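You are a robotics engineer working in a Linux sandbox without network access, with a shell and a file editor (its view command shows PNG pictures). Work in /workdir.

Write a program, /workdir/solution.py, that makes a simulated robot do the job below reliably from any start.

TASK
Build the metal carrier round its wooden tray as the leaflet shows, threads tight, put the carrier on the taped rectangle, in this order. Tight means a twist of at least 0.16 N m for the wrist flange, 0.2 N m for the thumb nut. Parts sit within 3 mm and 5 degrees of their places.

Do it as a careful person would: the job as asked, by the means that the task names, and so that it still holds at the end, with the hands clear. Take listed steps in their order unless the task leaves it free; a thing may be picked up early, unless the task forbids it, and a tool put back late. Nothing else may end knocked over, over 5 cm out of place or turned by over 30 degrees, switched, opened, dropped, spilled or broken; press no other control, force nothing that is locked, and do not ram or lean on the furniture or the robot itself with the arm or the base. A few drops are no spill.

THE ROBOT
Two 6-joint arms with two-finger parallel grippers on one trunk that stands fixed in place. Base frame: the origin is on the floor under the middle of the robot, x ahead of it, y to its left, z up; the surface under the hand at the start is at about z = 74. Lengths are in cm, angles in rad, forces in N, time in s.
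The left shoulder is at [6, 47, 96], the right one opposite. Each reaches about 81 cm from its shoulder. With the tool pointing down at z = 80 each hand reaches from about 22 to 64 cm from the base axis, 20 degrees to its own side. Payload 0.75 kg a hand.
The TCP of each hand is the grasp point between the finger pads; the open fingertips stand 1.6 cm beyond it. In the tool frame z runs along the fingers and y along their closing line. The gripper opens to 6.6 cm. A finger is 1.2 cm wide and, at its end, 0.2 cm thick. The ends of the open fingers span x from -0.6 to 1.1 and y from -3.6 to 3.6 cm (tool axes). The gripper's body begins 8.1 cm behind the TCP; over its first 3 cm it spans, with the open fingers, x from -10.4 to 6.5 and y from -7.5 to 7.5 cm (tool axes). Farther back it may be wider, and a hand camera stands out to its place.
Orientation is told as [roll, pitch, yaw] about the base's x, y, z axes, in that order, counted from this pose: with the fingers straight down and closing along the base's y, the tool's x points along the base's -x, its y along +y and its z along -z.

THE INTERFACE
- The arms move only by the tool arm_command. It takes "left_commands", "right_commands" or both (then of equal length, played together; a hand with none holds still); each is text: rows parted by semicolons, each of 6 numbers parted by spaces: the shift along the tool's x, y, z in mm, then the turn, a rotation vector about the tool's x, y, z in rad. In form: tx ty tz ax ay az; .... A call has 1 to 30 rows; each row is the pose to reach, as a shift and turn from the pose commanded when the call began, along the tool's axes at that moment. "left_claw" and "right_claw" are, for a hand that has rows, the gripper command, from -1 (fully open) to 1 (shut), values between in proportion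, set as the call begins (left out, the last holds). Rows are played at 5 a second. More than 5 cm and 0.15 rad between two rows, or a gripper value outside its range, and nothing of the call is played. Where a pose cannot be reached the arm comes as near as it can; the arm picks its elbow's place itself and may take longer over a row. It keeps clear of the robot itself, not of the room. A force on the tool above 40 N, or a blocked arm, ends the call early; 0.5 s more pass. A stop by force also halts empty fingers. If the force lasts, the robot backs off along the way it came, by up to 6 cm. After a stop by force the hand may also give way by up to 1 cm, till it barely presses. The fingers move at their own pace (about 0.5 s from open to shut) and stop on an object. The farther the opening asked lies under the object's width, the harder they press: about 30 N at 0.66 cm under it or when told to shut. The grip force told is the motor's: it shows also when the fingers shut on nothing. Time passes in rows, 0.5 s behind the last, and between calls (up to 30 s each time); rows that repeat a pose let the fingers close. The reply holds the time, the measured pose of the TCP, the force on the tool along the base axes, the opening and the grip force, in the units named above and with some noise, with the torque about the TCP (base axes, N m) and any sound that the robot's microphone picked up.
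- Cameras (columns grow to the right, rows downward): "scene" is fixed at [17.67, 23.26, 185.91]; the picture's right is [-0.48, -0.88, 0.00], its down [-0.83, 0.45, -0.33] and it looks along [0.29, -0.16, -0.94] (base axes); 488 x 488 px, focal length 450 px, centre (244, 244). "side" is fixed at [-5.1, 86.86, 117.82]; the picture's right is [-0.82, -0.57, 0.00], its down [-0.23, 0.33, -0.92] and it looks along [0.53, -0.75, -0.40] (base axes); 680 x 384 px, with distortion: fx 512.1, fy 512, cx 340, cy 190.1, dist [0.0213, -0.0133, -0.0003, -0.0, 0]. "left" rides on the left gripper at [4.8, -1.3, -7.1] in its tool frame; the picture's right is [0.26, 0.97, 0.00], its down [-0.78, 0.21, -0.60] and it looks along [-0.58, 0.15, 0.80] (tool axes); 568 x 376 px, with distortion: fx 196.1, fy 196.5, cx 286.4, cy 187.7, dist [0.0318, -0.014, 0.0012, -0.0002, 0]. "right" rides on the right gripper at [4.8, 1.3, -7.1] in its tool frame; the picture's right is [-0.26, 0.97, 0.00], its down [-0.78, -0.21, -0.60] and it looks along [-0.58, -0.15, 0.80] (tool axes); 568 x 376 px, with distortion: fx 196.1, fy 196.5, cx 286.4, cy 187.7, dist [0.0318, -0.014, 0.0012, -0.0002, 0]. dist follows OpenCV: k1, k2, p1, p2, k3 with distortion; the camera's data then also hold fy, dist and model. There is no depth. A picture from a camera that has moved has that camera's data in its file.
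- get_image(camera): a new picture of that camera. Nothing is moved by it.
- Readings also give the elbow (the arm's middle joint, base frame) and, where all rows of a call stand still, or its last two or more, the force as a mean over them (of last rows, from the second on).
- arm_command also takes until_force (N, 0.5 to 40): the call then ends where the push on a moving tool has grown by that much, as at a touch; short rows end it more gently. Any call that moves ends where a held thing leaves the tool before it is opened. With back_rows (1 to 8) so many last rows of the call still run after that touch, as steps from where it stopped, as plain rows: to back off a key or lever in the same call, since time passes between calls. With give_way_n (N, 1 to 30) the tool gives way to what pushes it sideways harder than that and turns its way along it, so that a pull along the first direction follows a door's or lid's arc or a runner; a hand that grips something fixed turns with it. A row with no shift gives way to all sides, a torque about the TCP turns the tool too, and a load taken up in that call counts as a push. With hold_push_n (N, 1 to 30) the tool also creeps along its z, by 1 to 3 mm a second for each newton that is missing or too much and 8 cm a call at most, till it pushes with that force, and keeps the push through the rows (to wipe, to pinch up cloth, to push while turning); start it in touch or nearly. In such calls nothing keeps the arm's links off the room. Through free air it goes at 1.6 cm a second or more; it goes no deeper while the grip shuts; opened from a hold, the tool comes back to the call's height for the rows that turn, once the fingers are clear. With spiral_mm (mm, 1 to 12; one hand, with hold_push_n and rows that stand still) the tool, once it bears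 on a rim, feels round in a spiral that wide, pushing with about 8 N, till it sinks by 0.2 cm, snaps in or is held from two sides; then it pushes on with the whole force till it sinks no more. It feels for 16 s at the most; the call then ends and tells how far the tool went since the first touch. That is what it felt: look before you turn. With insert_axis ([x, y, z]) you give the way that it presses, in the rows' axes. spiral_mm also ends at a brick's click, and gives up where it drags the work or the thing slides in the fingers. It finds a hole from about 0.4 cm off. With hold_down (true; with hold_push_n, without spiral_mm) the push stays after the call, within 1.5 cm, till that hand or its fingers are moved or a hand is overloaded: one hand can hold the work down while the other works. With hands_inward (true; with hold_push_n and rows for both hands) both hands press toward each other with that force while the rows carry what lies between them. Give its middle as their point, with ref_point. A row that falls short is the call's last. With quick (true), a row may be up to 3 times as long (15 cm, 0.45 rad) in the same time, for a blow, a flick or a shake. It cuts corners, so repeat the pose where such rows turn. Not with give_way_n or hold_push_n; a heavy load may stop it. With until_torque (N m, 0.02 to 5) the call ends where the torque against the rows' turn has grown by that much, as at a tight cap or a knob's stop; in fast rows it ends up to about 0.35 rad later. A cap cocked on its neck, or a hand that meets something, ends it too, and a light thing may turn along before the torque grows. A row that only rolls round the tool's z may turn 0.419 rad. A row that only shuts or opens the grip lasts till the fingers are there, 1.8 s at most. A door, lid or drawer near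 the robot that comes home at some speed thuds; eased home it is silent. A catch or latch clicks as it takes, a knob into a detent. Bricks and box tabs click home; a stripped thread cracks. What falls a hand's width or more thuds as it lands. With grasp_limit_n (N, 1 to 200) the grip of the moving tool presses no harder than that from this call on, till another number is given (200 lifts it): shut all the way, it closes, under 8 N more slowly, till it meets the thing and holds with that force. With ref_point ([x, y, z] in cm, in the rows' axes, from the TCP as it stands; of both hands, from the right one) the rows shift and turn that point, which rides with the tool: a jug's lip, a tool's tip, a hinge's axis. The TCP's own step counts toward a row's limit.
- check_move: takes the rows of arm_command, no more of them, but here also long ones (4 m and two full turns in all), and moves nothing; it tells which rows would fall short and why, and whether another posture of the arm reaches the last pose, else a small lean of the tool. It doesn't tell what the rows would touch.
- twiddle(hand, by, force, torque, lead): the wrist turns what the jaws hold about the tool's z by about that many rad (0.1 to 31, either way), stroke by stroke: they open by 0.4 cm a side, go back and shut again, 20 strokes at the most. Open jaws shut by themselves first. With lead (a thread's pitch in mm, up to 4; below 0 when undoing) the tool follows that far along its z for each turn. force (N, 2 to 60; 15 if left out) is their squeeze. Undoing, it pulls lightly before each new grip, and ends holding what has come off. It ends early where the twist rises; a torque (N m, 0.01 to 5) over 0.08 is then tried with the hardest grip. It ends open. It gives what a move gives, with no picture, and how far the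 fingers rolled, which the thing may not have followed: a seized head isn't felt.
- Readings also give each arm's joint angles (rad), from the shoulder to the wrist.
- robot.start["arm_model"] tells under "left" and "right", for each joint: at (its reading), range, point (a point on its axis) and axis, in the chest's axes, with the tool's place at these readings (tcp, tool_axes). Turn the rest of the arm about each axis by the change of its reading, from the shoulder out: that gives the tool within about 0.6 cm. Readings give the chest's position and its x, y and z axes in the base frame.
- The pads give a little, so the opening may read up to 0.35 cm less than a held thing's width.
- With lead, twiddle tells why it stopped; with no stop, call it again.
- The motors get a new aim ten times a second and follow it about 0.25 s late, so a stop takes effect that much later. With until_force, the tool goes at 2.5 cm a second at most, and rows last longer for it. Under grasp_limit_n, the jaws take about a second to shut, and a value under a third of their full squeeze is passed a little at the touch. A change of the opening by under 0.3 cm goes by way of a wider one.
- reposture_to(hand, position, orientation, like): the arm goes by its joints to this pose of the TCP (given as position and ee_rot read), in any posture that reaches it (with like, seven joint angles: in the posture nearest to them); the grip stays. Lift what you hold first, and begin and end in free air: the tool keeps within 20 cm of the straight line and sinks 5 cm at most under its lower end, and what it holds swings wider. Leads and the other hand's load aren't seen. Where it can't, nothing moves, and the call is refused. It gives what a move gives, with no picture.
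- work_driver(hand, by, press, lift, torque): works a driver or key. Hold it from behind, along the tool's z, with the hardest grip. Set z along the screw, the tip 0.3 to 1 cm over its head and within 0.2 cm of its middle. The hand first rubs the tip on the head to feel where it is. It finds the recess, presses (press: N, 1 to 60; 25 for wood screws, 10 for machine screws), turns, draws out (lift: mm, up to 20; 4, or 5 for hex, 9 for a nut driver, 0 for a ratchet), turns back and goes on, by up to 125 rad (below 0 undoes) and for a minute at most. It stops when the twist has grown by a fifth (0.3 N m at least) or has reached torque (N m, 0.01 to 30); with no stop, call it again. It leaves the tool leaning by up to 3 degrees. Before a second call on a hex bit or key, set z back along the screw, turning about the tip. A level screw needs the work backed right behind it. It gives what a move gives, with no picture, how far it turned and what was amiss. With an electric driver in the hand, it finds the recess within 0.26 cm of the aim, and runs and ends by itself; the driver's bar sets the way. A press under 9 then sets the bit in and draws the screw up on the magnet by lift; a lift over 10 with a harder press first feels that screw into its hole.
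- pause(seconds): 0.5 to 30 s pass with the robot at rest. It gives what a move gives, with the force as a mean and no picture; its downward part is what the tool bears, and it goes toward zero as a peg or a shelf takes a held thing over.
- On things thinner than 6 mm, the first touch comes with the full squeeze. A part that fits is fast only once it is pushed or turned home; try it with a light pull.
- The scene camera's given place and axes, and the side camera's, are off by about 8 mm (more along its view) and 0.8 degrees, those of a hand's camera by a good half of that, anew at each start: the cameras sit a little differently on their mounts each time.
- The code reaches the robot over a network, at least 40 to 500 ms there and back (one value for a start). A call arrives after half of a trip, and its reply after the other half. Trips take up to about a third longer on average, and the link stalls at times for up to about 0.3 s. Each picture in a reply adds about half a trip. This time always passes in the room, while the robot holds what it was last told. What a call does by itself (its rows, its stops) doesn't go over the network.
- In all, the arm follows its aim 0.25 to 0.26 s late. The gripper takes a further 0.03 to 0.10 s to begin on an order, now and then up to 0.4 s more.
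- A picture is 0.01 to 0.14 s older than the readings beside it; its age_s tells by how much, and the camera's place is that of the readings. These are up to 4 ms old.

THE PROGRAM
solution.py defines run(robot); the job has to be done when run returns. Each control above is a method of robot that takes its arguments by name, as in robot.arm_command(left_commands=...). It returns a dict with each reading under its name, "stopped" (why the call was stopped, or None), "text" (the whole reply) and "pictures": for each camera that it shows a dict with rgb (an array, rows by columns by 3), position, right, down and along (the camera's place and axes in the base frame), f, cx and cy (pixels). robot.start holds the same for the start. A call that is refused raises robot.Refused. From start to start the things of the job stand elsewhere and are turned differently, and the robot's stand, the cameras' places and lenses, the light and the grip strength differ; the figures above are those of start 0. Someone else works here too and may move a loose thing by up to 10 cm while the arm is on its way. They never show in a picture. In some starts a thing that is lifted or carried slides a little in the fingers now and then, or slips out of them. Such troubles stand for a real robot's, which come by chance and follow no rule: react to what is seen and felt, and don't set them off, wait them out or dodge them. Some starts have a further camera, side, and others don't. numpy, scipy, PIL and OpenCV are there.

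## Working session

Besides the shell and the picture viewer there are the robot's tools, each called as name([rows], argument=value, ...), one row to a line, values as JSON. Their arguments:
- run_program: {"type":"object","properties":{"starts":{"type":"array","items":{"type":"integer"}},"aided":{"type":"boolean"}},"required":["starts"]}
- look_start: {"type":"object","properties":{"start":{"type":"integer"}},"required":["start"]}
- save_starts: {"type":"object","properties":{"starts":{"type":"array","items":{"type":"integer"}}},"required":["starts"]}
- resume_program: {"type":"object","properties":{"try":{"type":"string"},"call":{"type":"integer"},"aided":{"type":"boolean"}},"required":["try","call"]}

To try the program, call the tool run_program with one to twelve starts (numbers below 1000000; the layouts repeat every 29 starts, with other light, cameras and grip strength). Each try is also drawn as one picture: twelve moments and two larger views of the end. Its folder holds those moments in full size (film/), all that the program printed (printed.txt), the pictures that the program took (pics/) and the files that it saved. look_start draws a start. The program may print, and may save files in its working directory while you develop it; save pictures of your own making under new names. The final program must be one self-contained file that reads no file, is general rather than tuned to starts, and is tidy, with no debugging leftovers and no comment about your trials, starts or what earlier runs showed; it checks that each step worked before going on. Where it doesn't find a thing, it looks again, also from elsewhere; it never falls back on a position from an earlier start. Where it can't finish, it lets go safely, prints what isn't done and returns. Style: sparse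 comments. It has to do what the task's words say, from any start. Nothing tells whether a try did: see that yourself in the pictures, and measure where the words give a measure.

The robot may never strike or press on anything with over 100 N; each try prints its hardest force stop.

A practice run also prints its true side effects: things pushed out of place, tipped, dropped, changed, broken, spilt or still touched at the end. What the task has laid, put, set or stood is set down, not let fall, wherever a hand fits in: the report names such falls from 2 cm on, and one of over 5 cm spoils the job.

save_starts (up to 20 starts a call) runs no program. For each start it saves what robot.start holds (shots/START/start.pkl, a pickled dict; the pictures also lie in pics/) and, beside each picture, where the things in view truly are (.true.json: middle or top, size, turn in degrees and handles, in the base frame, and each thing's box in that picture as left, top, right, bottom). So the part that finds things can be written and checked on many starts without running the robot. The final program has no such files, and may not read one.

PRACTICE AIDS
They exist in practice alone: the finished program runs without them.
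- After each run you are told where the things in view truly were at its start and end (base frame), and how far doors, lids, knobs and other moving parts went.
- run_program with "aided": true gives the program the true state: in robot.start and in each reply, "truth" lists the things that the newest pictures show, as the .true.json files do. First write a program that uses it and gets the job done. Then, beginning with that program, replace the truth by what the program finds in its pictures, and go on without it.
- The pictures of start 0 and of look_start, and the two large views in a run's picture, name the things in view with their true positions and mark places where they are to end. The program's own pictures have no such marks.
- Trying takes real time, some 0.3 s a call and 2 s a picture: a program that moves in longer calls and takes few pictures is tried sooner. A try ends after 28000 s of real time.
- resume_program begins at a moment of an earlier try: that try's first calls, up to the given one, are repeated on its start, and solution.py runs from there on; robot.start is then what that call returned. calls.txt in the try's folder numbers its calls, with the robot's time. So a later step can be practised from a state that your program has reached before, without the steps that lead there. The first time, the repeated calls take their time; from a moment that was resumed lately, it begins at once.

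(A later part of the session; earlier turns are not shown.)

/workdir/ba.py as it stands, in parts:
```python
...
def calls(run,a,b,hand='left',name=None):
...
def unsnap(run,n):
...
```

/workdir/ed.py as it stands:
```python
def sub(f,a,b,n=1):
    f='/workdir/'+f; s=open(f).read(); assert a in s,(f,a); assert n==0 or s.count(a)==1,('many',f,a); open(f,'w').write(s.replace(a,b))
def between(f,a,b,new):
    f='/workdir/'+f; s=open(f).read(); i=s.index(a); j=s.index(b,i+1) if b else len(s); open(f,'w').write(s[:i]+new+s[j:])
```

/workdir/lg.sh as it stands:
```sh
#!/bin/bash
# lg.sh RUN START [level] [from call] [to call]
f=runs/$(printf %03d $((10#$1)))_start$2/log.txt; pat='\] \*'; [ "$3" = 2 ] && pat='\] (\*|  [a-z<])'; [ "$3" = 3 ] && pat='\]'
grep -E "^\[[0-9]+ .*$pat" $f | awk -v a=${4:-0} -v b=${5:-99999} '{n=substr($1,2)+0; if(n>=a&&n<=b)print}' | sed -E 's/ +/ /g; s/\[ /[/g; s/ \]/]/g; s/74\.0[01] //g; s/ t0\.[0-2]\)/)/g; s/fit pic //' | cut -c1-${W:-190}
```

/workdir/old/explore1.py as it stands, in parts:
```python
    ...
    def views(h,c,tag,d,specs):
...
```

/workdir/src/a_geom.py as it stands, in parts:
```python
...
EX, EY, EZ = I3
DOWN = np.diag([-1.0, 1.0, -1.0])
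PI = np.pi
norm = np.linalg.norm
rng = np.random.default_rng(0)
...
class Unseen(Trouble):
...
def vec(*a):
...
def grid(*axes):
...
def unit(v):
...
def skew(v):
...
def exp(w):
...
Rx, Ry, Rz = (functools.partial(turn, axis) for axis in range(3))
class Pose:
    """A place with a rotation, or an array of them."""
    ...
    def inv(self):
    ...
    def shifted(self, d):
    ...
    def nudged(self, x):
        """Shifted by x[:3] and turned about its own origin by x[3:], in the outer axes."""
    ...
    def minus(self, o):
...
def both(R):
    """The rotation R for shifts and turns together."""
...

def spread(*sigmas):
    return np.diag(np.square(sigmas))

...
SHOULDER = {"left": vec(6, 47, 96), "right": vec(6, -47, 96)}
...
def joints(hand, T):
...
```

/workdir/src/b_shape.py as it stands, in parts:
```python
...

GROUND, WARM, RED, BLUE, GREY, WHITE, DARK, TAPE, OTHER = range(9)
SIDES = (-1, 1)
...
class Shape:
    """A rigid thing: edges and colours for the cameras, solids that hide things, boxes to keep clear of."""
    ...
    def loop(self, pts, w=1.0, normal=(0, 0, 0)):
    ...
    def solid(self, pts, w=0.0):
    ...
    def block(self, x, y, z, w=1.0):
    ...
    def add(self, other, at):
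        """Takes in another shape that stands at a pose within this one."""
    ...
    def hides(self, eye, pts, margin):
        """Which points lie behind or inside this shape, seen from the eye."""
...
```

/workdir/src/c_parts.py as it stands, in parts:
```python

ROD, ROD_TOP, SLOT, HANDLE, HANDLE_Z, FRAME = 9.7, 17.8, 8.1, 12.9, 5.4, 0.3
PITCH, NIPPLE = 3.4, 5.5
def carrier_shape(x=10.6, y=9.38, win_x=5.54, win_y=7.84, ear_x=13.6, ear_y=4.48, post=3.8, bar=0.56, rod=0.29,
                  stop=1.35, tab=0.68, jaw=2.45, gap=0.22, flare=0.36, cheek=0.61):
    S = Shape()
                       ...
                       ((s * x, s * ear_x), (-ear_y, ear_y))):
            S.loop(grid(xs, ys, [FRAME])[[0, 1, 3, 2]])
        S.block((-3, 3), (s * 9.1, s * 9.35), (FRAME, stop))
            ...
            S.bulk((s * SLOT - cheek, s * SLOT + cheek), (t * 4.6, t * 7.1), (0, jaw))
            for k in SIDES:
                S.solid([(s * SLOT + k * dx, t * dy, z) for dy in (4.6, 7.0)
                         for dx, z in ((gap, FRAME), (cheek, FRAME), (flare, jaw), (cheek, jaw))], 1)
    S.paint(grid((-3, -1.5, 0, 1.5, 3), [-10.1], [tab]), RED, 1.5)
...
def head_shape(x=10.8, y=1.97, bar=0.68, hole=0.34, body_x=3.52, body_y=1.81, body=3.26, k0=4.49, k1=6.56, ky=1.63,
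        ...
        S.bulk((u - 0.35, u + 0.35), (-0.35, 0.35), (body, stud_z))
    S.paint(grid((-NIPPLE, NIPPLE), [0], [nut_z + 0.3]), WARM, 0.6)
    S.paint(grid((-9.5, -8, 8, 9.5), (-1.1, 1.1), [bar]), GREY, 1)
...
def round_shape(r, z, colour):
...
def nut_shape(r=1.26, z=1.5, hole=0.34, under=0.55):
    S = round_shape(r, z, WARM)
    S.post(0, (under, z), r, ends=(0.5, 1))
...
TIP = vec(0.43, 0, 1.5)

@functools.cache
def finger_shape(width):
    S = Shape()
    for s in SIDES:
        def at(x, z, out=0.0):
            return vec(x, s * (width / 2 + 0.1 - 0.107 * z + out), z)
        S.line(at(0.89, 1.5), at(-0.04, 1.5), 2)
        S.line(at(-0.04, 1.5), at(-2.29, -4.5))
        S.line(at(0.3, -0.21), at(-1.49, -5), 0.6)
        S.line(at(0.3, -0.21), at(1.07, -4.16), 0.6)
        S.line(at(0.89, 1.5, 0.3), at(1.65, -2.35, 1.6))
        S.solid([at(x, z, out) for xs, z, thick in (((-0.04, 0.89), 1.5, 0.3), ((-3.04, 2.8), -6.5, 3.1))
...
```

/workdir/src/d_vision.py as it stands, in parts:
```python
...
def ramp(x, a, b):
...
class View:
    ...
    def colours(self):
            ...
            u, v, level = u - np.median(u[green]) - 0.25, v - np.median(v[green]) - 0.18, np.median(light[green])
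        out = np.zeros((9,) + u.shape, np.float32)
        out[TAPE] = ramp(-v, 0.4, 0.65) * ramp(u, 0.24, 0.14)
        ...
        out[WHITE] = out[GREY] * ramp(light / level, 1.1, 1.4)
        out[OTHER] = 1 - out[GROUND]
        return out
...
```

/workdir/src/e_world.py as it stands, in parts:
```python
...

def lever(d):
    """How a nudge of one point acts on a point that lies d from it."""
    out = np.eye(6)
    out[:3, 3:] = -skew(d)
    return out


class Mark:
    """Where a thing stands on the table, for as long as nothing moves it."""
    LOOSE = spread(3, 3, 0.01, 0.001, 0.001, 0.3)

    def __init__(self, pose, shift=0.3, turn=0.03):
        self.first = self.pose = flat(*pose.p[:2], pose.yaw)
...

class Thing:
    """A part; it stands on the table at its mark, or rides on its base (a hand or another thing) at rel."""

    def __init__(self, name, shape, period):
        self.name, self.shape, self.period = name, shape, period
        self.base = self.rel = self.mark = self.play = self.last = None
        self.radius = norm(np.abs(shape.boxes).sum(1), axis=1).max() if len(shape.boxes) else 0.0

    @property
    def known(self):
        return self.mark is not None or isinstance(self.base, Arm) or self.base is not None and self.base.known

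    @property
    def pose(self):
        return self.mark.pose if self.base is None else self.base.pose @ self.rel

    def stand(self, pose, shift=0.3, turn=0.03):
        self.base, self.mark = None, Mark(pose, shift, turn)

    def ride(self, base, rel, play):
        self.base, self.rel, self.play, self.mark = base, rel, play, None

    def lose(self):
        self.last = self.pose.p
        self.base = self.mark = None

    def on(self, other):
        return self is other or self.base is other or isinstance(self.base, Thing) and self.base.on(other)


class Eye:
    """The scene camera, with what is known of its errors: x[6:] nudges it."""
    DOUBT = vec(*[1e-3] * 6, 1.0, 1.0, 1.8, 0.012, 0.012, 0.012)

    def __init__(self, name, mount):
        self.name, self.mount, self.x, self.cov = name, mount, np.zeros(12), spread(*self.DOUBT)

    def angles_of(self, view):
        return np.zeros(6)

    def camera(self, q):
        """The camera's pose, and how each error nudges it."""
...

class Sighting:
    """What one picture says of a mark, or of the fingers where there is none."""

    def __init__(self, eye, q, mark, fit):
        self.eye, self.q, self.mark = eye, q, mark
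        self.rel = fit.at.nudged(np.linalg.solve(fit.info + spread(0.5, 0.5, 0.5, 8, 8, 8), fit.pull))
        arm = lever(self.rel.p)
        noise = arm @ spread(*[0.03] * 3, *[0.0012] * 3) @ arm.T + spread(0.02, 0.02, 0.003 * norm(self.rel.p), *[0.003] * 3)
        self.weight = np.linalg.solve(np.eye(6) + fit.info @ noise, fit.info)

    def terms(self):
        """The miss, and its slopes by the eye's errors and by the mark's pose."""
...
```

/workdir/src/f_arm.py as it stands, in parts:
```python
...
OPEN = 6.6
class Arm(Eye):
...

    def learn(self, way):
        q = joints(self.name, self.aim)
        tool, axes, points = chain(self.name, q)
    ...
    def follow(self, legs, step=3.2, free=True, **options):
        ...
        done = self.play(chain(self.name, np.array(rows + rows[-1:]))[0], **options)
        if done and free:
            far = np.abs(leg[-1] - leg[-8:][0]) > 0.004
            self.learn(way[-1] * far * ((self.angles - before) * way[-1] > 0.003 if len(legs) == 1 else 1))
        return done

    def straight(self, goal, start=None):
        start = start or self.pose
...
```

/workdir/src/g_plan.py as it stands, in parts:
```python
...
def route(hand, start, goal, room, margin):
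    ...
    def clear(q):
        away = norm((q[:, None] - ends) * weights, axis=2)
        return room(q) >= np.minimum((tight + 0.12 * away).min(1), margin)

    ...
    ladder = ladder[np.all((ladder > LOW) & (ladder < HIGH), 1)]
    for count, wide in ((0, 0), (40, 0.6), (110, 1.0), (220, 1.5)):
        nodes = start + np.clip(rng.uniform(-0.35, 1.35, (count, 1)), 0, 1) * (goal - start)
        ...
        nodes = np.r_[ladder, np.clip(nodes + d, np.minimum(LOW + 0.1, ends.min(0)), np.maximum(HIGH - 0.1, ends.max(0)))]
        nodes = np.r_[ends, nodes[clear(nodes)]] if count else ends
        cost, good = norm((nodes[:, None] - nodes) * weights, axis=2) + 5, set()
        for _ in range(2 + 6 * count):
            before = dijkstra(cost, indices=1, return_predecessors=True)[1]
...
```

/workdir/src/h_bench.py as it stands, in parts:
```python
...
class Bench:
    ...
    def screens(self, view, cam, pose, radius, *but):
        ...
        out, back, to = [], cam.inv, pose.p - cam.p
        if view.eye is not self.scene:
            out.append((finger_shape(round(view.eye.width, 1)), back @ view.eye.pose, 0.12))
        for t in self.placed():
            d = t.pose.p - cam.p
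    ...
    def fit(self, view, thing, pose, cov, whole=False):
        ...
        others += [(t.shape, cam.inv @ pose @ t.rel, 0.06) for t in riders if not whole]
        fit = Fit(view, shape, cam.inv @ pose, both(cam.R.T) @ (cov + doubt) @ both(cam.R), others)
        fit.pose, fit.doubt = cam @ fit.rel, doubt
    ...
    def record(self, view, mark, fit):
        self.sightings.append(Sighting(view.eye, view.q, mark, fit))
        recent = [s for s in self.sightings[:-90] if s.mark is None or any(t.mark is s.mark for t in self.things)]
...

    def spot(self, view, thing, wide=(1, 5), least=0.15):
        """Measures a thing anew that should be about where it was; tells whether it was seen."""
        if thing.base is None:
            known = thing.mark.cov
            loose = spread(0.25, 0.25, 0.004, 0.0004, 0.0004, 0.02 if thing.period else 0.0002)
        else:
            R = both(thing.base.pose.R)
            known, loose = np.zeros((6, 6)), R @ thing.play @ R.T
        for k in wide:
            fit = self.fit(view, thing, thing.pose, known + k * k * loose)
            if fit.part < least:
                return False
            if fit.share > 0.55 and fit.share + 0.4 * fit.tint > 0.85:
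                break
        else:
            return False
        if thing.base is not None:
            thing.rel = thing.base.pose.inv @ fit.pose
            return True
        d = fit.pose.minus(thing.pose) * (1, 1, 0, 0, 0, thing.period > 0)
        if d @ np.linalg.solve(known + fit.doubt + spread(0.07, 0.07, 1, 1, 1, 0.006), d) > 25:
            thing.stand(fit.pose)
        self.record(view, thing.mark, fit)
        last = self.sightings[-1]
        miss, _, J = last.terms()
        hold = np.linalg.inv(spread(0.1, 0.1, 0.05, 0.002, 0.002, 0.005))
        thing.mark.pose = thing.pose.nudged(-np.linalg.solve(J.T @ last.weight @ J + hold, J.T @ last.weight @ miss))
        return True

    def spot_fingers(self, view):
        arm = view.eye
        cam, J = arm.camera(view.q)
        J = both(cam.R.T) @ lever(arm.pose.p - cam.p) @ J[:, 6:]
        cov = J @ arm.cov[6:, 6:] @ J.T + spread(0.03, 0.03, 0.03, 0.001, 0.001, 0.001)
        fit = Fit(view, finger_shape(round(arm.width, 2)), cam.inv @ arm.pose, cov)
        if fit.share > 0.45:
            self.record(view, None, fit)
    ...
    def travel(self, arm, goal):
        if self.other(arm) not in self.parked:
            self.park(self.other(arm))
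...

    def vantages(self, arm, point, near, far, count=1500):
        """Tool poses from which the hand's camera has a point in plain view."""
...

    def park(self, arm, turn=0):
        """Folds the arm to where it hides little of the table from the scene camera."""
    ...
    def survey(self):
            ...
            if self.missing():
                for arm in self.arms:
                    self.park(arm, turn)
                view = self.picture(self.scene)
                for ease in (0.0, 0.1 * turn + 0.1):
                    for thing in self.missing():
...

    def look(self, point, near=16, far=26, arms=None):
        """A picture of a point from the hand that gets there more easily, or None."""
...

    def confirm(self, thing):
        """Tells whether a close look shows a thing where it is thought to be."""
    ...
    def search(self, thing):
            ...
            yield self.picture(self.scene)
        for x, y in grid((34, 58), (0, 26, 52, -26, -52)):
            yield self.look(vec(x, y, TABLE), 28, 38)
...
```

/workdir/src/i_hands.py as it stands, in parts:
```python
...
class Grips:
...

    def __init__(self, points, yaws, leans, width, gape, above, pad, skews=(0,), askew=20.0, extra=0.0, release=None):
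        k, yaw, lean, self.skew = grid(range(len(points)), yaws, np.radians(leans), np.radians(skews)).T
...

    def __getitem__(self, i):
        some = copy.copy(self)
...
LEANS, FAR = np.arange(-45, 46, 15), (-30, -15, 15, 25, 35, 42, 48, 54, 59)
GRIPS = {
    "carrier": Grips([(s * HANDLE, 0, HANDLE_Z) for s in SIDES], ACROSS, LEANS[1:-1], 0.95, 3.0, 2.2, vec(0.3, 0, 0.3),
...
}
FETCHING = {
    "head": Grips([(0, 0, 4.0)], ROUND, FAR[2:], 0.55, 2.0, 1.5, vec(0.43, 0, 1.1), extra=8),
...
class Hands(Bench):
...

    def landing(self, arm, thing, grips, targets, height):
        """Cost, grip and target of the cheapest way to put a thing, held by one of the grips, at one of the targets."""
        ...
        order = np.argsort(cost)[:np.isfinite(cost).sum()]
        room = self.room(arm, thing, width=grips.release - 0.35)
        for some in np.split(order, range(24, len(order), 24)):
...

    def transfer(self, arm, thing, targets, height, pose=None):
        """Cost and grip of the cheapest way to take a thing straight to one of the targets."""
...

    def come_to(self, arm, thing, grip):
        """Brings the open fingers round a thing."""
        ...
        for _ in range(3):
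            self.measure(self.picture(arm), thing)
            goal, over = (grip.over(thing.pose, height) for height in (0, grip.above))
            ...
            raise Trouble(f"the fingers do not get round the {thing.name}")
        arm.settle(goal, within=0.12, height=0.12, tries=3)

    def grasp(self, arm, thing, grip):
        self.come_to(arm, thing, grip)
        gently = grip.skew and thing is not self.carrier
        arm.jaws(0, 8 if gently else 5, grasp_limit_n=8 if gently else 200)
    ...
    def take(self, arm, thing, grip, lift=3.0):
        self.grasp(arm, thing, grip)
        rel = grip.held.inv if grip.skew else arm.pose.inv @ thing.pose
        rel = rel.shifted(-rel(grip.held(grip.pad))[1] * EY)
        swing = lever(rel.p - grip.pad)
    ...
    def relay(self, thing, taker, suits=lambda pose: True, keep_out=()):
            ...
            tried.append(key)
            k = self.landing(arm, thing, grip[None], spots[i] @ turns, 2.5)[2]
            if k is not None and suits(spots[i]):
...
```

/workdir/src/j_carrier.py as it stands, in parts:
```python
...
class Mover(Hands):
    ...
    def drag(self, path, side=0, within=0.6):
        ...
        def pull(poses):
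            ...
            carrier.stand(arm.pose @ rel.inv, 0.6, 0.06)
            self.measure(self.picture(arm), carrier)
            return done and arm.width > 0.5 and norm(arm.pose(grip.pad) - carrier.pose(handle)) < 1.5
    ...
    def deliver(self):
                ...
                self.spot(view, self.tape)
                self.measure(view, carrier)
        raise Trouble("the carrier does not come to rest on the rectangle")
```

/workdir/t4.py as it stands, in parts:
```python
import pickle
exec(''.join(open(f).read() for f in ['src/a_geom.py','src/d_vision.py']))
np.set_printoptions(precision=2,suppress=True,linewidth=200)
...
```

View /workdir/v/a.png

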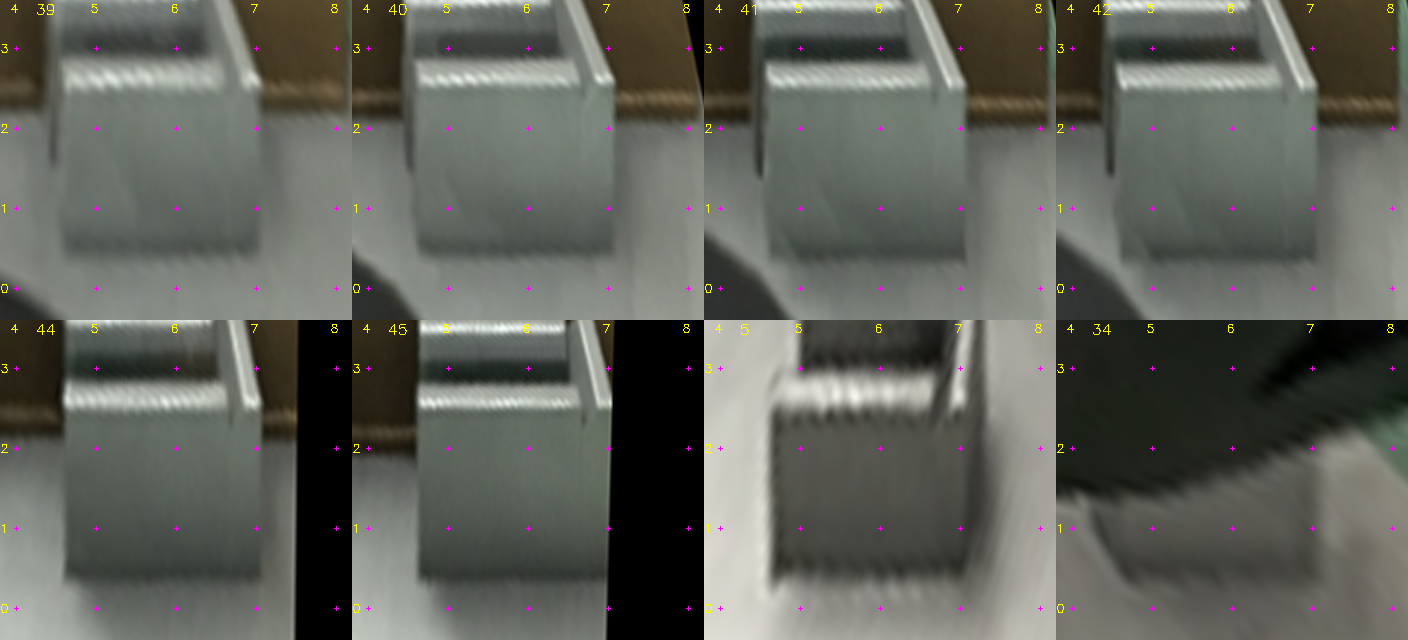

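```bash
cd /workdir && cp -r src old/src4
python - <<'EOF'
from ed import *
# ---- shapes
sub('src/b_shape.py','GROUND, WARM, RED, BLUE, GREY, WHITE, DARK, TAPE, OTHER = range(9)','GROUND, WARM, BRASS, RED, BLUE, GREY, WHITE, DARK, TAPE, OTHER = range(10)')
sub('src/d_vision.py','np.zeros((9,) + u.shape','np.zeros((10,) + u.shape')
sub('src/d_vision.py','        out[OTHER] =','        out[BRASS] = np.max([out[WARM], out[TAPE], 0.8 * ramp(u, -0.16, -0.06) * ramp(light / level, 1.1, 1.4)], 0)\n        out[OTHER] =')
sub('src/c_parts.py','S = round_shape(r, z, WARM)','S = round_shape(r, z, BRASS)')
sub('src/c_parts.py','grid((-NIPPLE, NIPPLE), [0], [nut_z + 0.3]), WARM','grid((-NIPPLE, NIPPLE), [0], [nut_z + 0.3]), BRASS')
sub('src/c_parts.py','12.9, 5.4, 0.3','12.9, 5.4, 0.4')
sub('src/c_parts.py','jaw=2.45, gap=0.22, flare=0.36, cheek=0.61):','jaw=2.5, gap=0.22, flare=0.36, cheek=0.61, face=0.35):')
sub('src/c_parts.py','S.loop(grid(xs, ys, [FRAME])','S.loop(grid(xs, ys, [face])')
sub('src/c_parts.py','''            for k in SIDES:
                S.solid([(s * SLOT + k * dx, t * dy, z) for dy in (4.6, 7.0)
''','''            S.block((s * SLOT - cheek, s * SLOT + cheek), (t * 6.82, t * 7.03), (FRAME, jaw))
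            for k in SIDES:
                S.solid([(s * SLOT + k * dx, t * dy, z) for dy in (4.6, 6.65)
''')
sub('src/c_parts.py','''@functools.cache
def hand_balls''','''@functools.cache
def hand_shape(width):
    """What hides things from the other cameras."""
    S = Shape().add(finger_shape(width), Pose())
    S.block((-3.5, 6.5), (-7.5, 7.5), (-12, -6.5), 0)
    S.block((-10.4, 3.5), (-3.5, 3.5), (-24, -8.5), 0)
    return S


@functools.cache
def hand_balls''')
# ---- things
between('src/e_world.py','class Thing:','class Eye:','''class Thing:
    """A part. It stands on the table at its mark, or rides on its base (a hand or another thing) at rel.

    Home is where it ought to ride, and play the covariance of rel about that.
    """

    def __init__(self, name, shape, period):
        self.name, self.shape, self.period = name, shape, period
        self.base = self.rel = self.home = self.mark = self.play = self.last = None
        self.radius = norm(np.abs(shape.boxes).sum(1), axis=1).max() if len(shape.boxes) else 0.0

    @property
    def stack(self):
        """The things that it rides on, from the bottom up, and itself."""
        return (self.base.stack if isinstance(self.base, Thing) else []) + [self]

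    @property
    def known(self):
        return bool(self.stack[0].mark or self.stack[0].base)

    @property
    def pose(self):
        return self.mark.pose if self.base is None else self.base.pose @ self.rel

    def put(self, pose):
        if self.base is None:
            self.mark.pose = pose
        else:
            self.rel = self.base.pose.inv @ pose

    def stand(self, pose, shift=0.3, turn=0.03):
        self.base, self.mark = None, Mark(pose, shift, turn)

    def ride(self, base, rel, play):
        self.base, self.rel, self.home, self.play, self.mark = base, rel, rel, play, None

    def lose(self):
        self.last = self.pose.p
        self.base = self.mark = None

    def on(self, other):
        return other in self.stack or self.stack[0].base is other


''')
between('src/e_world.py','class Sighting:','    def terms','''class Sighting:
    """What one picture says of a mark, or of the fingers where there is none."""

    def __init__(self, view, mark, fit):
        self.eye, self.q, self.mark = view.eye, view.q, mark
        self.rel, self.weight = fit.verdict()

''')
sub('src/e_world.py','''def lever(d):
    """How a nudge of one point acts on a point that lies d from it."""
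    out = np.eye(6)
    out[:3, 3:] = -skew(d)
    return out


''','')
sub('src/a_geom.py','def spread(','''def lever(d):
    """How a nudge of one point acts on a point that lies d from it."""
    out = np.eye(6)
    out[:3, 3:] = -skew(d)
    return out


def turned(cov, R):
    return both(R) @ cov @ both(R).T


def spread(''')
open('src/d_vision.py','a').write('''
    def verdict(self):
        """The pose by the picture alone, and its weight."""
        rel = self.at.nudged(np.linalg.solve(self.info + spread(0.5, 0.5, 0.5, 8, 8, 8), self.pull))
        noise = lever(rel.p) @ spread(*[0.03] * 3, *[0.0012] * 3) @ lever(rel.p).T
        noise += spread(0.02, 0.02, 0.003 * norm(rel.p), *[0.003] * 3)
        return rel, np.linalg.solve(np.eye(6) + self.info @ noise, self.info)
''')
open('src/e_world.py','a').write('''

def reconcile(things, views, fits):
    """Puts things where their plays and the (view, thing, fit) triples agree best, in the frame of the last view."""
    slot = {o: slice(6 * i, 6 * i + 6) for i, o in enumerate(things + views)}
    terms = []

    def term(miss, weight, *parts):
        J = np.zeros((6, 6 * len(slot)))
        for o, part in parts:
            J[:, slot[o]] = part
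        terms.append((J, miss, weight))

    for view in views:
        term(np.zeros(6), spread(*[2.5] * 3, *[100] * 3) * (1e6 if view is views[-1] else 1), (view, np.eye(6)))
    for t in things:
        if t.base is None:
            term(np.zeros(6), spread(6, 6, 12, 300, 300, 120), (t, np.eye(6)))
        else:
            base = [(t.base, -lever(t.pose.p - t.base.pose.p))] * (t.base in things)
            term(t.pose.minus(t.base.pose @ t.home), np.linalg.inv(turned(t.play, t.base.pose.R)), (t, np.eye(6)), *base)
    for view, t, fit in fits:
        cam, (rel, weight) = view.eye.camera(view.q)[0], fit.verdict()
        term(t.pose.minus(cam @ rel), turned(weight, cam.R), (t, np.eye(6)), (view, -lever(t.pose.p - cam.p)))
    step = -np.linalg.solve(sum(J.T @ W @ J for J, _, W in terms), sum(J.T @ W @ miss for J, miss, W in terms))
    for t, pose in [(t, t.pose.nudged(step[slot[t]])) for t in things]:
        t.put(pose)
        if isinstance(t.base, Arm):
            t.home = t.rel
''')
# ---- bench
f='src/h_bench.py'
sub(f,'''        if view.eye is not self.scene:
            out.append((finger_shape(round(view.eye.width, 1)), back @ view.eye.pose, 0.12))
''','''        for arm in self.arms:
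            if arm is view.eye or arm not in self.parked:
                out.append(((finger_shape if arm is view.eye else hand_shape)(round(arm.width, 1)), back @ arm.pose, 0.12))
''')
sub(f,'both(cam.R.T) @ (cov + doubt) @ both(cam.R), others)','turned(cov + doubt, cam.R.T), others)')
sub(f,'Sighting(view.eye, view.q, mark, fit)','Sighting(view, mark, fit)')
between(f,'    def spot(self','    def spot_fingers','''    def spot(self, view, thing, wide=(1, 5), least=0.15):
        """Fits a thing that should be about where it was, and moves it there; None where it does not show."""
        if thing.base is None:
            known = thing.mark.cov
            loose = spread(0.25, 0.25, 0.004, 0.0004, 0.0004, 0.02 if thing.period else 0.0002)
        else:
            known, loose = np.zeros((6, 6)), turned(thing.play, thing.base.pose.R)
        for k in wide:
            fit = self.fit(view, thing, thing.pose, known + k * k * loose)
            if fit.part < (least if k == wide[0] else max(least, 0.12)):
                return None
            if fit.share > 0.55 and fit.share + 0.4 * fit.tint > 0.85 and fit.off < 5:
                break
        else:
            return None
        if thing.base is None:
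            d = fit.pose.minus(thing.pose) * (1, 1, 0, 0, 0, thing.period > 0)
            if d @ np.linalg.solve(known + fit.doubt + spread(0.07, 0.07, 1, 1, 1, 0.006), d) > 25:
                thing.stand(fit.pose)
            self.record(view, thing.mark, fit)
            reconcile([thing], [view], [(view, thing, fit)])
        else:
            thing.put(fit.pose)
        return fit

    def measure(self, views, *things):
        """Measures things anew, along with what they ride on."""
        stack = list(dict.fromkeys(t for thing in things for t in thing.stack))
        fits = [(view, t, self.spot(view, t, (1.5, 4) if t.base else (1, 5), 0.04)) for view in views for t in stack]
        fits = [triple for triple in fits if triple[2]]
        reconcile(stack, views, fits)
        for thing in things:
            if all(t is not thing for _, t, _ in fits):
                raise Unseen(thing)

''')
sub(f,'if self.other(arm) not in self.parked:','if self.other(arm) not in self.parked and not self.holding(self.other(arm)):')
between(f,'    def vantages','    def park','''    def vantages(self, arm, point, near, far, count=1500, slant=0.3):
        """Tool poses from which the hand's camera has a point in plain view."""
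        lean = rng.normal(size=(count, 3)) * (slant, slant, 0) * rng.uniform(0, 1.3, (count, 1))
        R = exp(lean) @ Rz(rng.uniform(-PI, PI, count)) @ DOWN
        sight = unit(np.c_[rng.uniform(-0.25, 0.25, count), rng.uniform(-0.55, -0.2, count), np.ones(count)])
        held = arm.mount(sight * rng.uniform(near, far, (count, 1)))
        return Pose(point - (R @ held[..., None])[..., 0], R)

''')
between(f,'    def look(','    def confirm','''    def approach(self, point, near, far, arms, slant=0.3, rate=lambda sights: 4 * (1 - sights[:, 2])):
        """Brings the camera of one of the arms to where it sees a point well; rate judges the lines of sight."""
        for more, arm in itertools.product((0, 10), arms):
            poses = self.vantages(arm, point, near + more, far + more, int(5000 * slant), slant)
            eyes = poses(arm.mount.p)
            cost = self.way(arm, poses) + rate(unit(eyes - point))
            screens = [(t.shape, t.pose) for t in self.placed() if t.radius > 5 and 2 < norm((t.pose.p - point)[:2]) < 30]
            for shape, pose in screens + [(hand_shape(OPEN), self.other(arm).pose)] * bool(self.holding(self.other(arm))):
                cost += 6 * shape.hides(pose.inv(point + 3 * EZ), pose.inv(eyes), 0.3)
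            k = self.best(arm, poses, cost, self.margin(arm) + 0.5)
            if k is not None:
                self.travel(arm, poses[k])
                return arm
        return None

    def look(self, point, near=16, far=26):
        """A picture of a point from the hand that gets there more easily, or None."""
        arms = sorted(self.arms, key=lambda a: norm(point - SHOULDER[a.name]) + 10 * (a in self.parked))
        arm = self.approach(point, near, far, [a for a in arms if not self.holding(a)])
        return arm and self.picture(arm)

''')
sub(f,'grid((34, 58), (0, 26, 52, -26, -52))','grid((46, 28, 64), (0, 26, 52, -26, -52))')
# ---- route
f='src/g_plan.py'
sub(f,'''        return room(q) >= np.minimum((tight + 0.12 * away).min(1), margin)''','''        return room(q) >= np.minimum((tight + slope * away).min(1), margin * min(1, 0.6 + 5 * slope))''')
sub(f,'for count, wide in ((0, 0), (40, 0.6), (110, 1.0), (220, 1.5)):','for count, wide, slope in ((0, 0, 0.12), (20, 0.6, 0.12), (50, 1.0, 0.05), (150, 1.4, 0.02)):')
sub(f,'range(2 + 6 * count)','range(2 + 5 * count)')
sub(f,'''        nodes = np.r_[ends, nodes[clear(nodes)]] if count else ends
''','''        nodes = np.r_[ends, nodes[clear(nodes)]] if count else ends
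''')
# ---- hands
f='src/i_hands.py'
between(f,'    def __init__(self, points','    def __getitem__','''    def __init__(self, points, yaws, leans, width, gape, above, pad, skews=(0,), askew=20.0, extra=0.0, press=0.0):
        k, yaw, lean, self.skew = grid(range(len(points)), yaws, np.radians(leans), np.radians(skews)).T
        points, canted = np.array(points, float)[k.astype(int)], Rz(yaw) @ Rx(self.skew)
        points[:, 2] += np.maximum((TIP[2] - pad[2]) * (np.cos(lean) - 1) + 0.46 * np.abs(np.sin(lean)), 0)
        self.pose, self.held = (Pose(points - R @ pad, R) for R in (canted @ Ry(lean) @ DOWN, Rz(yaw) @ Ry(lean) @ DOWN))
        self.up, self.cost = canted[:, :, 2], extra + 2 * lean ** 2 + askew * np.abs(self.skew)
        self.width, self.gape, self.above, self.pad, self.press = width, gape, above, pad, press

''')
between(f,'GRIPS = {','FETCHING','''HANDLES = Grips(grid((-HANDLE, HANDLE), (0, -2, 2), [HANDLE_Z]), ACROSS, LEANS[1:-1], 0.95, 3.0, 2.2, vec(0.3, 0, 0.3),
                np.outer(SIDES, (7, 18, 28, 37, 46, 55)).ravel(), 1.0)
HANDLES.cost += 0.5 * np.abs(HANDLES.pose(HANDLES.pad)[:, 1])
PLATES = Grips(grid([0], (-2.8, -1.9, 1.9, 2.8), [14.15]), ACROSS, LEANS, 0.38, 2.2, 2.1, vec(0.43, 0, 0.65),
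               (0, -6, 6, -12, 12, -18, 18, -24, 24, -29, 29))
PLATES.cost += np.abs(PLATES.pose(PLATES.pad)[:, 1]) * np.where(PLATES.skew, 1.5, 0.3)
GRIPS = {
    "carrier": HANDLES[HANDLES.up[:, 0] * HANDLES.pose.p[:, 0] > 0],
    "tray": Grips([(0, s * 8.745, 1.63) for s in SIDES], ENDS, LEANS, 0.35, 1.4, 1.4, vec(0.43, 0, 1.1)),
    "cartridge": Grips([(x, 0, -0.08) for x in (-0.8, -2, -3.2, 0.2)], ENDS, LEANS, 1.85, 2.9, 1.6, vec(0.43, 0, 1.3),
                       (0, -6, 6), 40.0, press=0.15),
    "plate": PLATES,
    "head": Grips([(0, 0, 2.0)], ENDS, LEANS, 3.55, 5.2, 3.2, vec(0.43, 0, 0.7)),
    "nut": Grips([(0, 0, 1.0)], ROUND, [0], 2.45, 3.8, 1.6, vec(0, 0, 0.85)),
    "flange": Grips([(0, 0, 3.1)], ROUND, [0], 4.1, 5.6, 2.1, vec(0, 0, 0.3)),
    "coupler": Grips([(0, 0, 1.8)], ROUND, [0], 1.45, 3.0, 2.5, vec(0.3, 0, 0.5)),
}
''')
sub(f,'def landing(self, arm, thing, grips, targets, height):','def landing(self, arm, thing, grips, targets, height, gape):')
sub(f,'width=grips.release - 0.35','width=gape - 0.35')
between(f,'    def transfer','    def come_to','')
sub(f,'self.measure(self.picture(arm), thing)','self.measure([self.picture(arm)], thing)',0)
sub(f,'''        arm.settle(goal, within=0.12, height=0.12, tries=3)
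''','''        arm.settle(goal, within=0.12, height=0.12, tries=3)
        if grip.press:
            arm.line(arm.pose.shifted(-grip.press * EZ), 0.3, free=False)
''')
sub(f,'gently = grip.skew and thing is not self.carrier','gently = grip.skew and thing in self.plates')
sub(f,'''        self.grasp(arm, thing, grip)
        rel = grip''','''        self.grasp(arm, thing, grip)
        thing.origin = copy.copy(thing)
        rel = grip''')
sub(f,'self.landing(arm, thing, grip[None], spots[i] @ turns, 2.5)','self.landing(arm, thing, grip[None], spots[i] @ turns, 2.5, grip.gape)')
sub('src/e_world.py','self.play = self.last = None','self.play = self.last = self.origin = None')
sub('src/j_carrier.py','self.measure(self.picture(arm), carrier)','self.measure([self.picture(arm)], carrier)')
sub('src/j_carrier.py','self.measure(view, carrier)','self.measure([view], carrier)')
# ---- arm: learning can be done after the move
f='src/f_arm.py'
sub(f,'''        if done and free:
            far = np.abs(leg[-1] - leg[-8:][0]) > 0.004
            self.learn(way[-1] * far * ((self.angles - before) * way[-1] > 0.003 if len(legs) == 1 else 1))
''','''        far = np.abs(leg[-1] - leg[-8:][0]) > 0.004
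        self.way = way[-1] * far * done * ((self.angles - before) * way[-1] > 0.003 if len(legs) == 1 else 1)
        if free:
            self.learn()
''')
sub(f,'''    def learn(self, way):
        q = joints(self.name, self.aim)''','''    def learn(self):
        """Takes in where the joints that moved last have stopped, with nothing in the tool's way."""
        q, way = joints(self.name, self.aim), self.way''')
EOF
cat src/k_job.py | sed -n 1,10p >/dev/null; cat t5.py
```

```text
from dev import *
from tr import truth
from types import SimpleNamespace as NS
ims=[]
key={'rectangle':'rect','pad':'cartr','rack':'plate'}
for s in map(int,sys.argv[1:]):
    st=start(s); B=Bench(NS(start=st)); v=View(st['pictures']['scene']); v.eye=B.scene; v.q=np.zeros(6); T=truth(s)
    t0=time.time(); out=''
    for th in B.things[:12]:
        F=sorted([f for f in B.candidates(v,th) if f.part>.35],key=lambda f:-f.score)
        tt=np.array([t.get('centre',t.get('top'))[:2] for t in T if key.get(th.name,th.name) in t['name']]).reshape(-1,2)
        if th.name in('pad','rack'): tt=tt.mean(0,keepdims=True)
        e=lambda f:norm(tt-f.pose.p[:2],axis=1).min() if len(tt) else 0
        out+=' %s:'%th.name[:2]+'/'.join('%d,%d%s'%(100*f.share,100*f.tint,'' if e(f)<4.5 else '!') for f in [F[0]]+[g for g in F if norm((g.pose.p-F[0].pose.p))>3][:1]) if F else ' %s:-'%th.name[:2]
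        if F and F[0].score>.7: th.stand(F[0].pose); B.record(v,th.mark,F[0])
    print(s,out,flush=True)
    cam=B.scene.camera(0)[0]
    ims.append(lab(draw(v,[(t.shape,cam.inv@t.pose) for t in B.things if t.known and (t.base is None or t.base.known)],2),s))
mont(ims[:4],2)
```

```bash
cd /workdir && diff -rq src old/src4; python -c "import dev; print('loads')"; sed -n 40,135p src/i_hands.py
```

```text
Files src/a_geom.py and old/src4/a_geom.py differ
Files src/b_shape.py and old/src4/b_shape.py differ
Files src/c_parts.py and old/src4/c_parts.py differ
Files src/d_vision.py and old/src4/d_vision.py differ
Files src/e_world.py and old/src4/e_world.py differ
Files src/f_arm.py and old/src4/f_arm.py differ
Files src/g_plan.py and old/src4/g_plan.py differ
Files src/h_bench.py and old/src4/h_bench.py differ
Files src/i_hands.py and old/src4/i_hands.py differ
Files src/j_carrier.py and old/src4/j_carrier.py differ
loads
    "cartridge": Grips([(x, 0, -0.08) for x in (-0.8, -2, -3.2, 0.2)], ENDS, LEANS, 1.85, 2.9, 1.6, vec(0.43, 0, 1.3),
                       (0, -6, 6), 40.0, press=0.15),
    "plate": PLATES,
    "head": Grips([(0, 0, 2.0)], ENDS, LEANS, 3.55, 5.2, 3.2, vec(0.43, 0, 0.7)),
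    "nut": Grips([(0, 0, 1.0)], ROUND, [0], 2.45, 3.8, 1.6, vec(0, 0, 0.85)),
    "flange": Grips([(0, 0, 3.1)], ROUND, [0], 4.1, 5.6, 2.1, vec(0, 0, 0.3)),
    "coupler": Grips([(0, 0, 1.8)], ROUND, [0], 1.45, 3.0, 2.5, vec(0.3, 0, 0.5)),
}
FETCHING = {
    "head": Grips([(0, 0, 4.0)], ROUND, FAR[2:], 0.55, 2.0, 1.5, vec(0.43, 0, 1.1), extra=8),
    "nut": Grips([(0, 0, 1.0)], ROUND, FAR, 2.45, 3.8, 1.6, vec(0.43, 0, 1.1)),
    "flange": Grips([(0, 0, 3.1)], ROUND, FAR, 4.1, 5.6, 1.9, vec(0.43, 0, 0.8)),
    "coupler": Grips([(0, 0, z) for z in (2.0, 2.6)], ROUND, FAR, 1.4, 3.0, 1.9, vec(0.43, 0, 0.9)),
}
IN_HAND = spread(0.1, 0.05, 0.1, 0.01, 0.02, 0.01)


def variants(thing):
    """The turns about the upright that leave a thing as it is."""
    return Pose(R=Rz(np.arange(0, 2 * PI - 0.01, thing.period or PI / 12)))


class Hands(Bench):
    """Picks things up, sets them down, and passes them over the table from arm to arm."""

    def effort(self, arm, poses, height):
        return np.maximum(arm.strain(poses), arm.strain(poses.shifted(height * EZ)))

    def passable(self, arm, room, poses, way):
        """Which tool poses the hand can come to from that far off."""
        free, way = np.ones(len(poses.p), bool), way + 0 * poses.p
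        for share in (0, 0.4, 1):
            free[free] = room(joints(arm.name, poses[free].shifted(share * way[free]))) > -0.03
        return free

    def usable(self, arm, thing, grips, pose):
        """Those of the grips by which an arm can take a thing at that pose, the cheapest first."""
        grips, height = grips[:], grips.above + 1
        grips.cost = grips.cost + self.effort(arm, pose @ grips.pose, height)
        grips = grips[np.argsort(grips.cost)[:min(160, np.isfinite(grips.cost).sum())]]
        room = self.room(arm, *[thing] * (thing is not self.carrier), width=grips.gape)
        return grips[self.passable(arm, room, pose @ grips.pose, height * grips.up @ pose.R.T)]

    def landing(self, arm, thing, grips, targets, height, gape):
        """Cost, grip and target of the cheapest way to put a thing, held by one of the grips, at one of the targets."""
        k, g = grid(range(len(targets.p)), range(len(grips.cost))).T.astype(int)
        poses = targets[k] @ grips.held[g]
        cost = grips.cost[g] + self.effort(arm, poses, height)
        order = np.argsort(cost)[:np.isfinite(cost).sum()]
        room = self.room(arm, thing, width=gape - 0.35)
        for some in np.split(order, range(24, len(order), 24)):
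            for i in some[self.passable(arm, room, poses[some], height * EZ)]:
                return cost[i], grips[g[i]], k[i]
        return np.inf, None, None

    def come_to(self, arm, thing, grip):
        """Brings the open fingers round a thing."""
        if abs(arm.width - grip.gape) > 0.2:
            arm.jaws(grip.gape)
        self.travel(arm, grip.over(thing.pose, grip.above + 1))
        for _ in range(3):
            self.measure([self.picture(arm)], thing)
            goal, over = (grip.over(thing.pose, height) for height in (0, grip.above))
            if not np.isfinite(arm.strain(goal)) or self.room(arm, thing, width=grip.gape)(joints(arm.name, goal)[None]) < -0.3:
                raise Trouble(f"the {thing.name} has to be taken another way")
            near = norm((arm.pose.p - over.p)[:2]) < 0.5 + norm(grip.up[:2])
            arm.line(over, 0.8)
            if near:
                break
        arm.settle(over, within=0.17, height=0.4, tries=2)
        if not arm.line(goal, 0.6, free=False) or arm.pose.p[2] > goal.p[2] + 0.4:
            raise Trouble(f"the fingers do not get round the {thing.name}")
        arm.settle(goal, within=0.12, height=0.12, tries=3)
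        if grip.press:
            arm.line(arm.pose.shifted(-grip.press * EZ), 0.3, free=False)

    def grasp(self, arm, thing, grip):
        self.come_to(arm, thing, grip)
        gently = grip.skew and thing in self.plates
        arm.jaws(0, 8 if gently else 5, grasp_limit_n=8 if gently else 200)
        if not -0.35 < arm.width - grip.width < 0.3 + 2 * abs(grip.skew) * bool(gently):
            raise Trouble(f"the fingers miss the {thing.name}")
        arm.grip = grip

    def take(self, arm, thing, grip, lift=3.0):
        self.grasp(arm, thing, grip)
        thing.origin = copy.copy(thing)
        rel = grip.held.inv if grip.skew else arm.pose.inv @ thing.pose
        rel = rel.shifted(-rel(grip.held(grip.pad))[1] * EY)
        swing = lever(rel.p - grip.pad)
        thing.ride(arm, rel, swing @ IN_HAND @ swing.T * (1 if thing.period else 0.3))
        arm.rise(lift, 0.5)
        if grip.skew:
            arm.jaws(0, 4, grasp_limit_n=200)
        self.check_hold(arm)
        self.measure([self.picture(arm)], thing)
```

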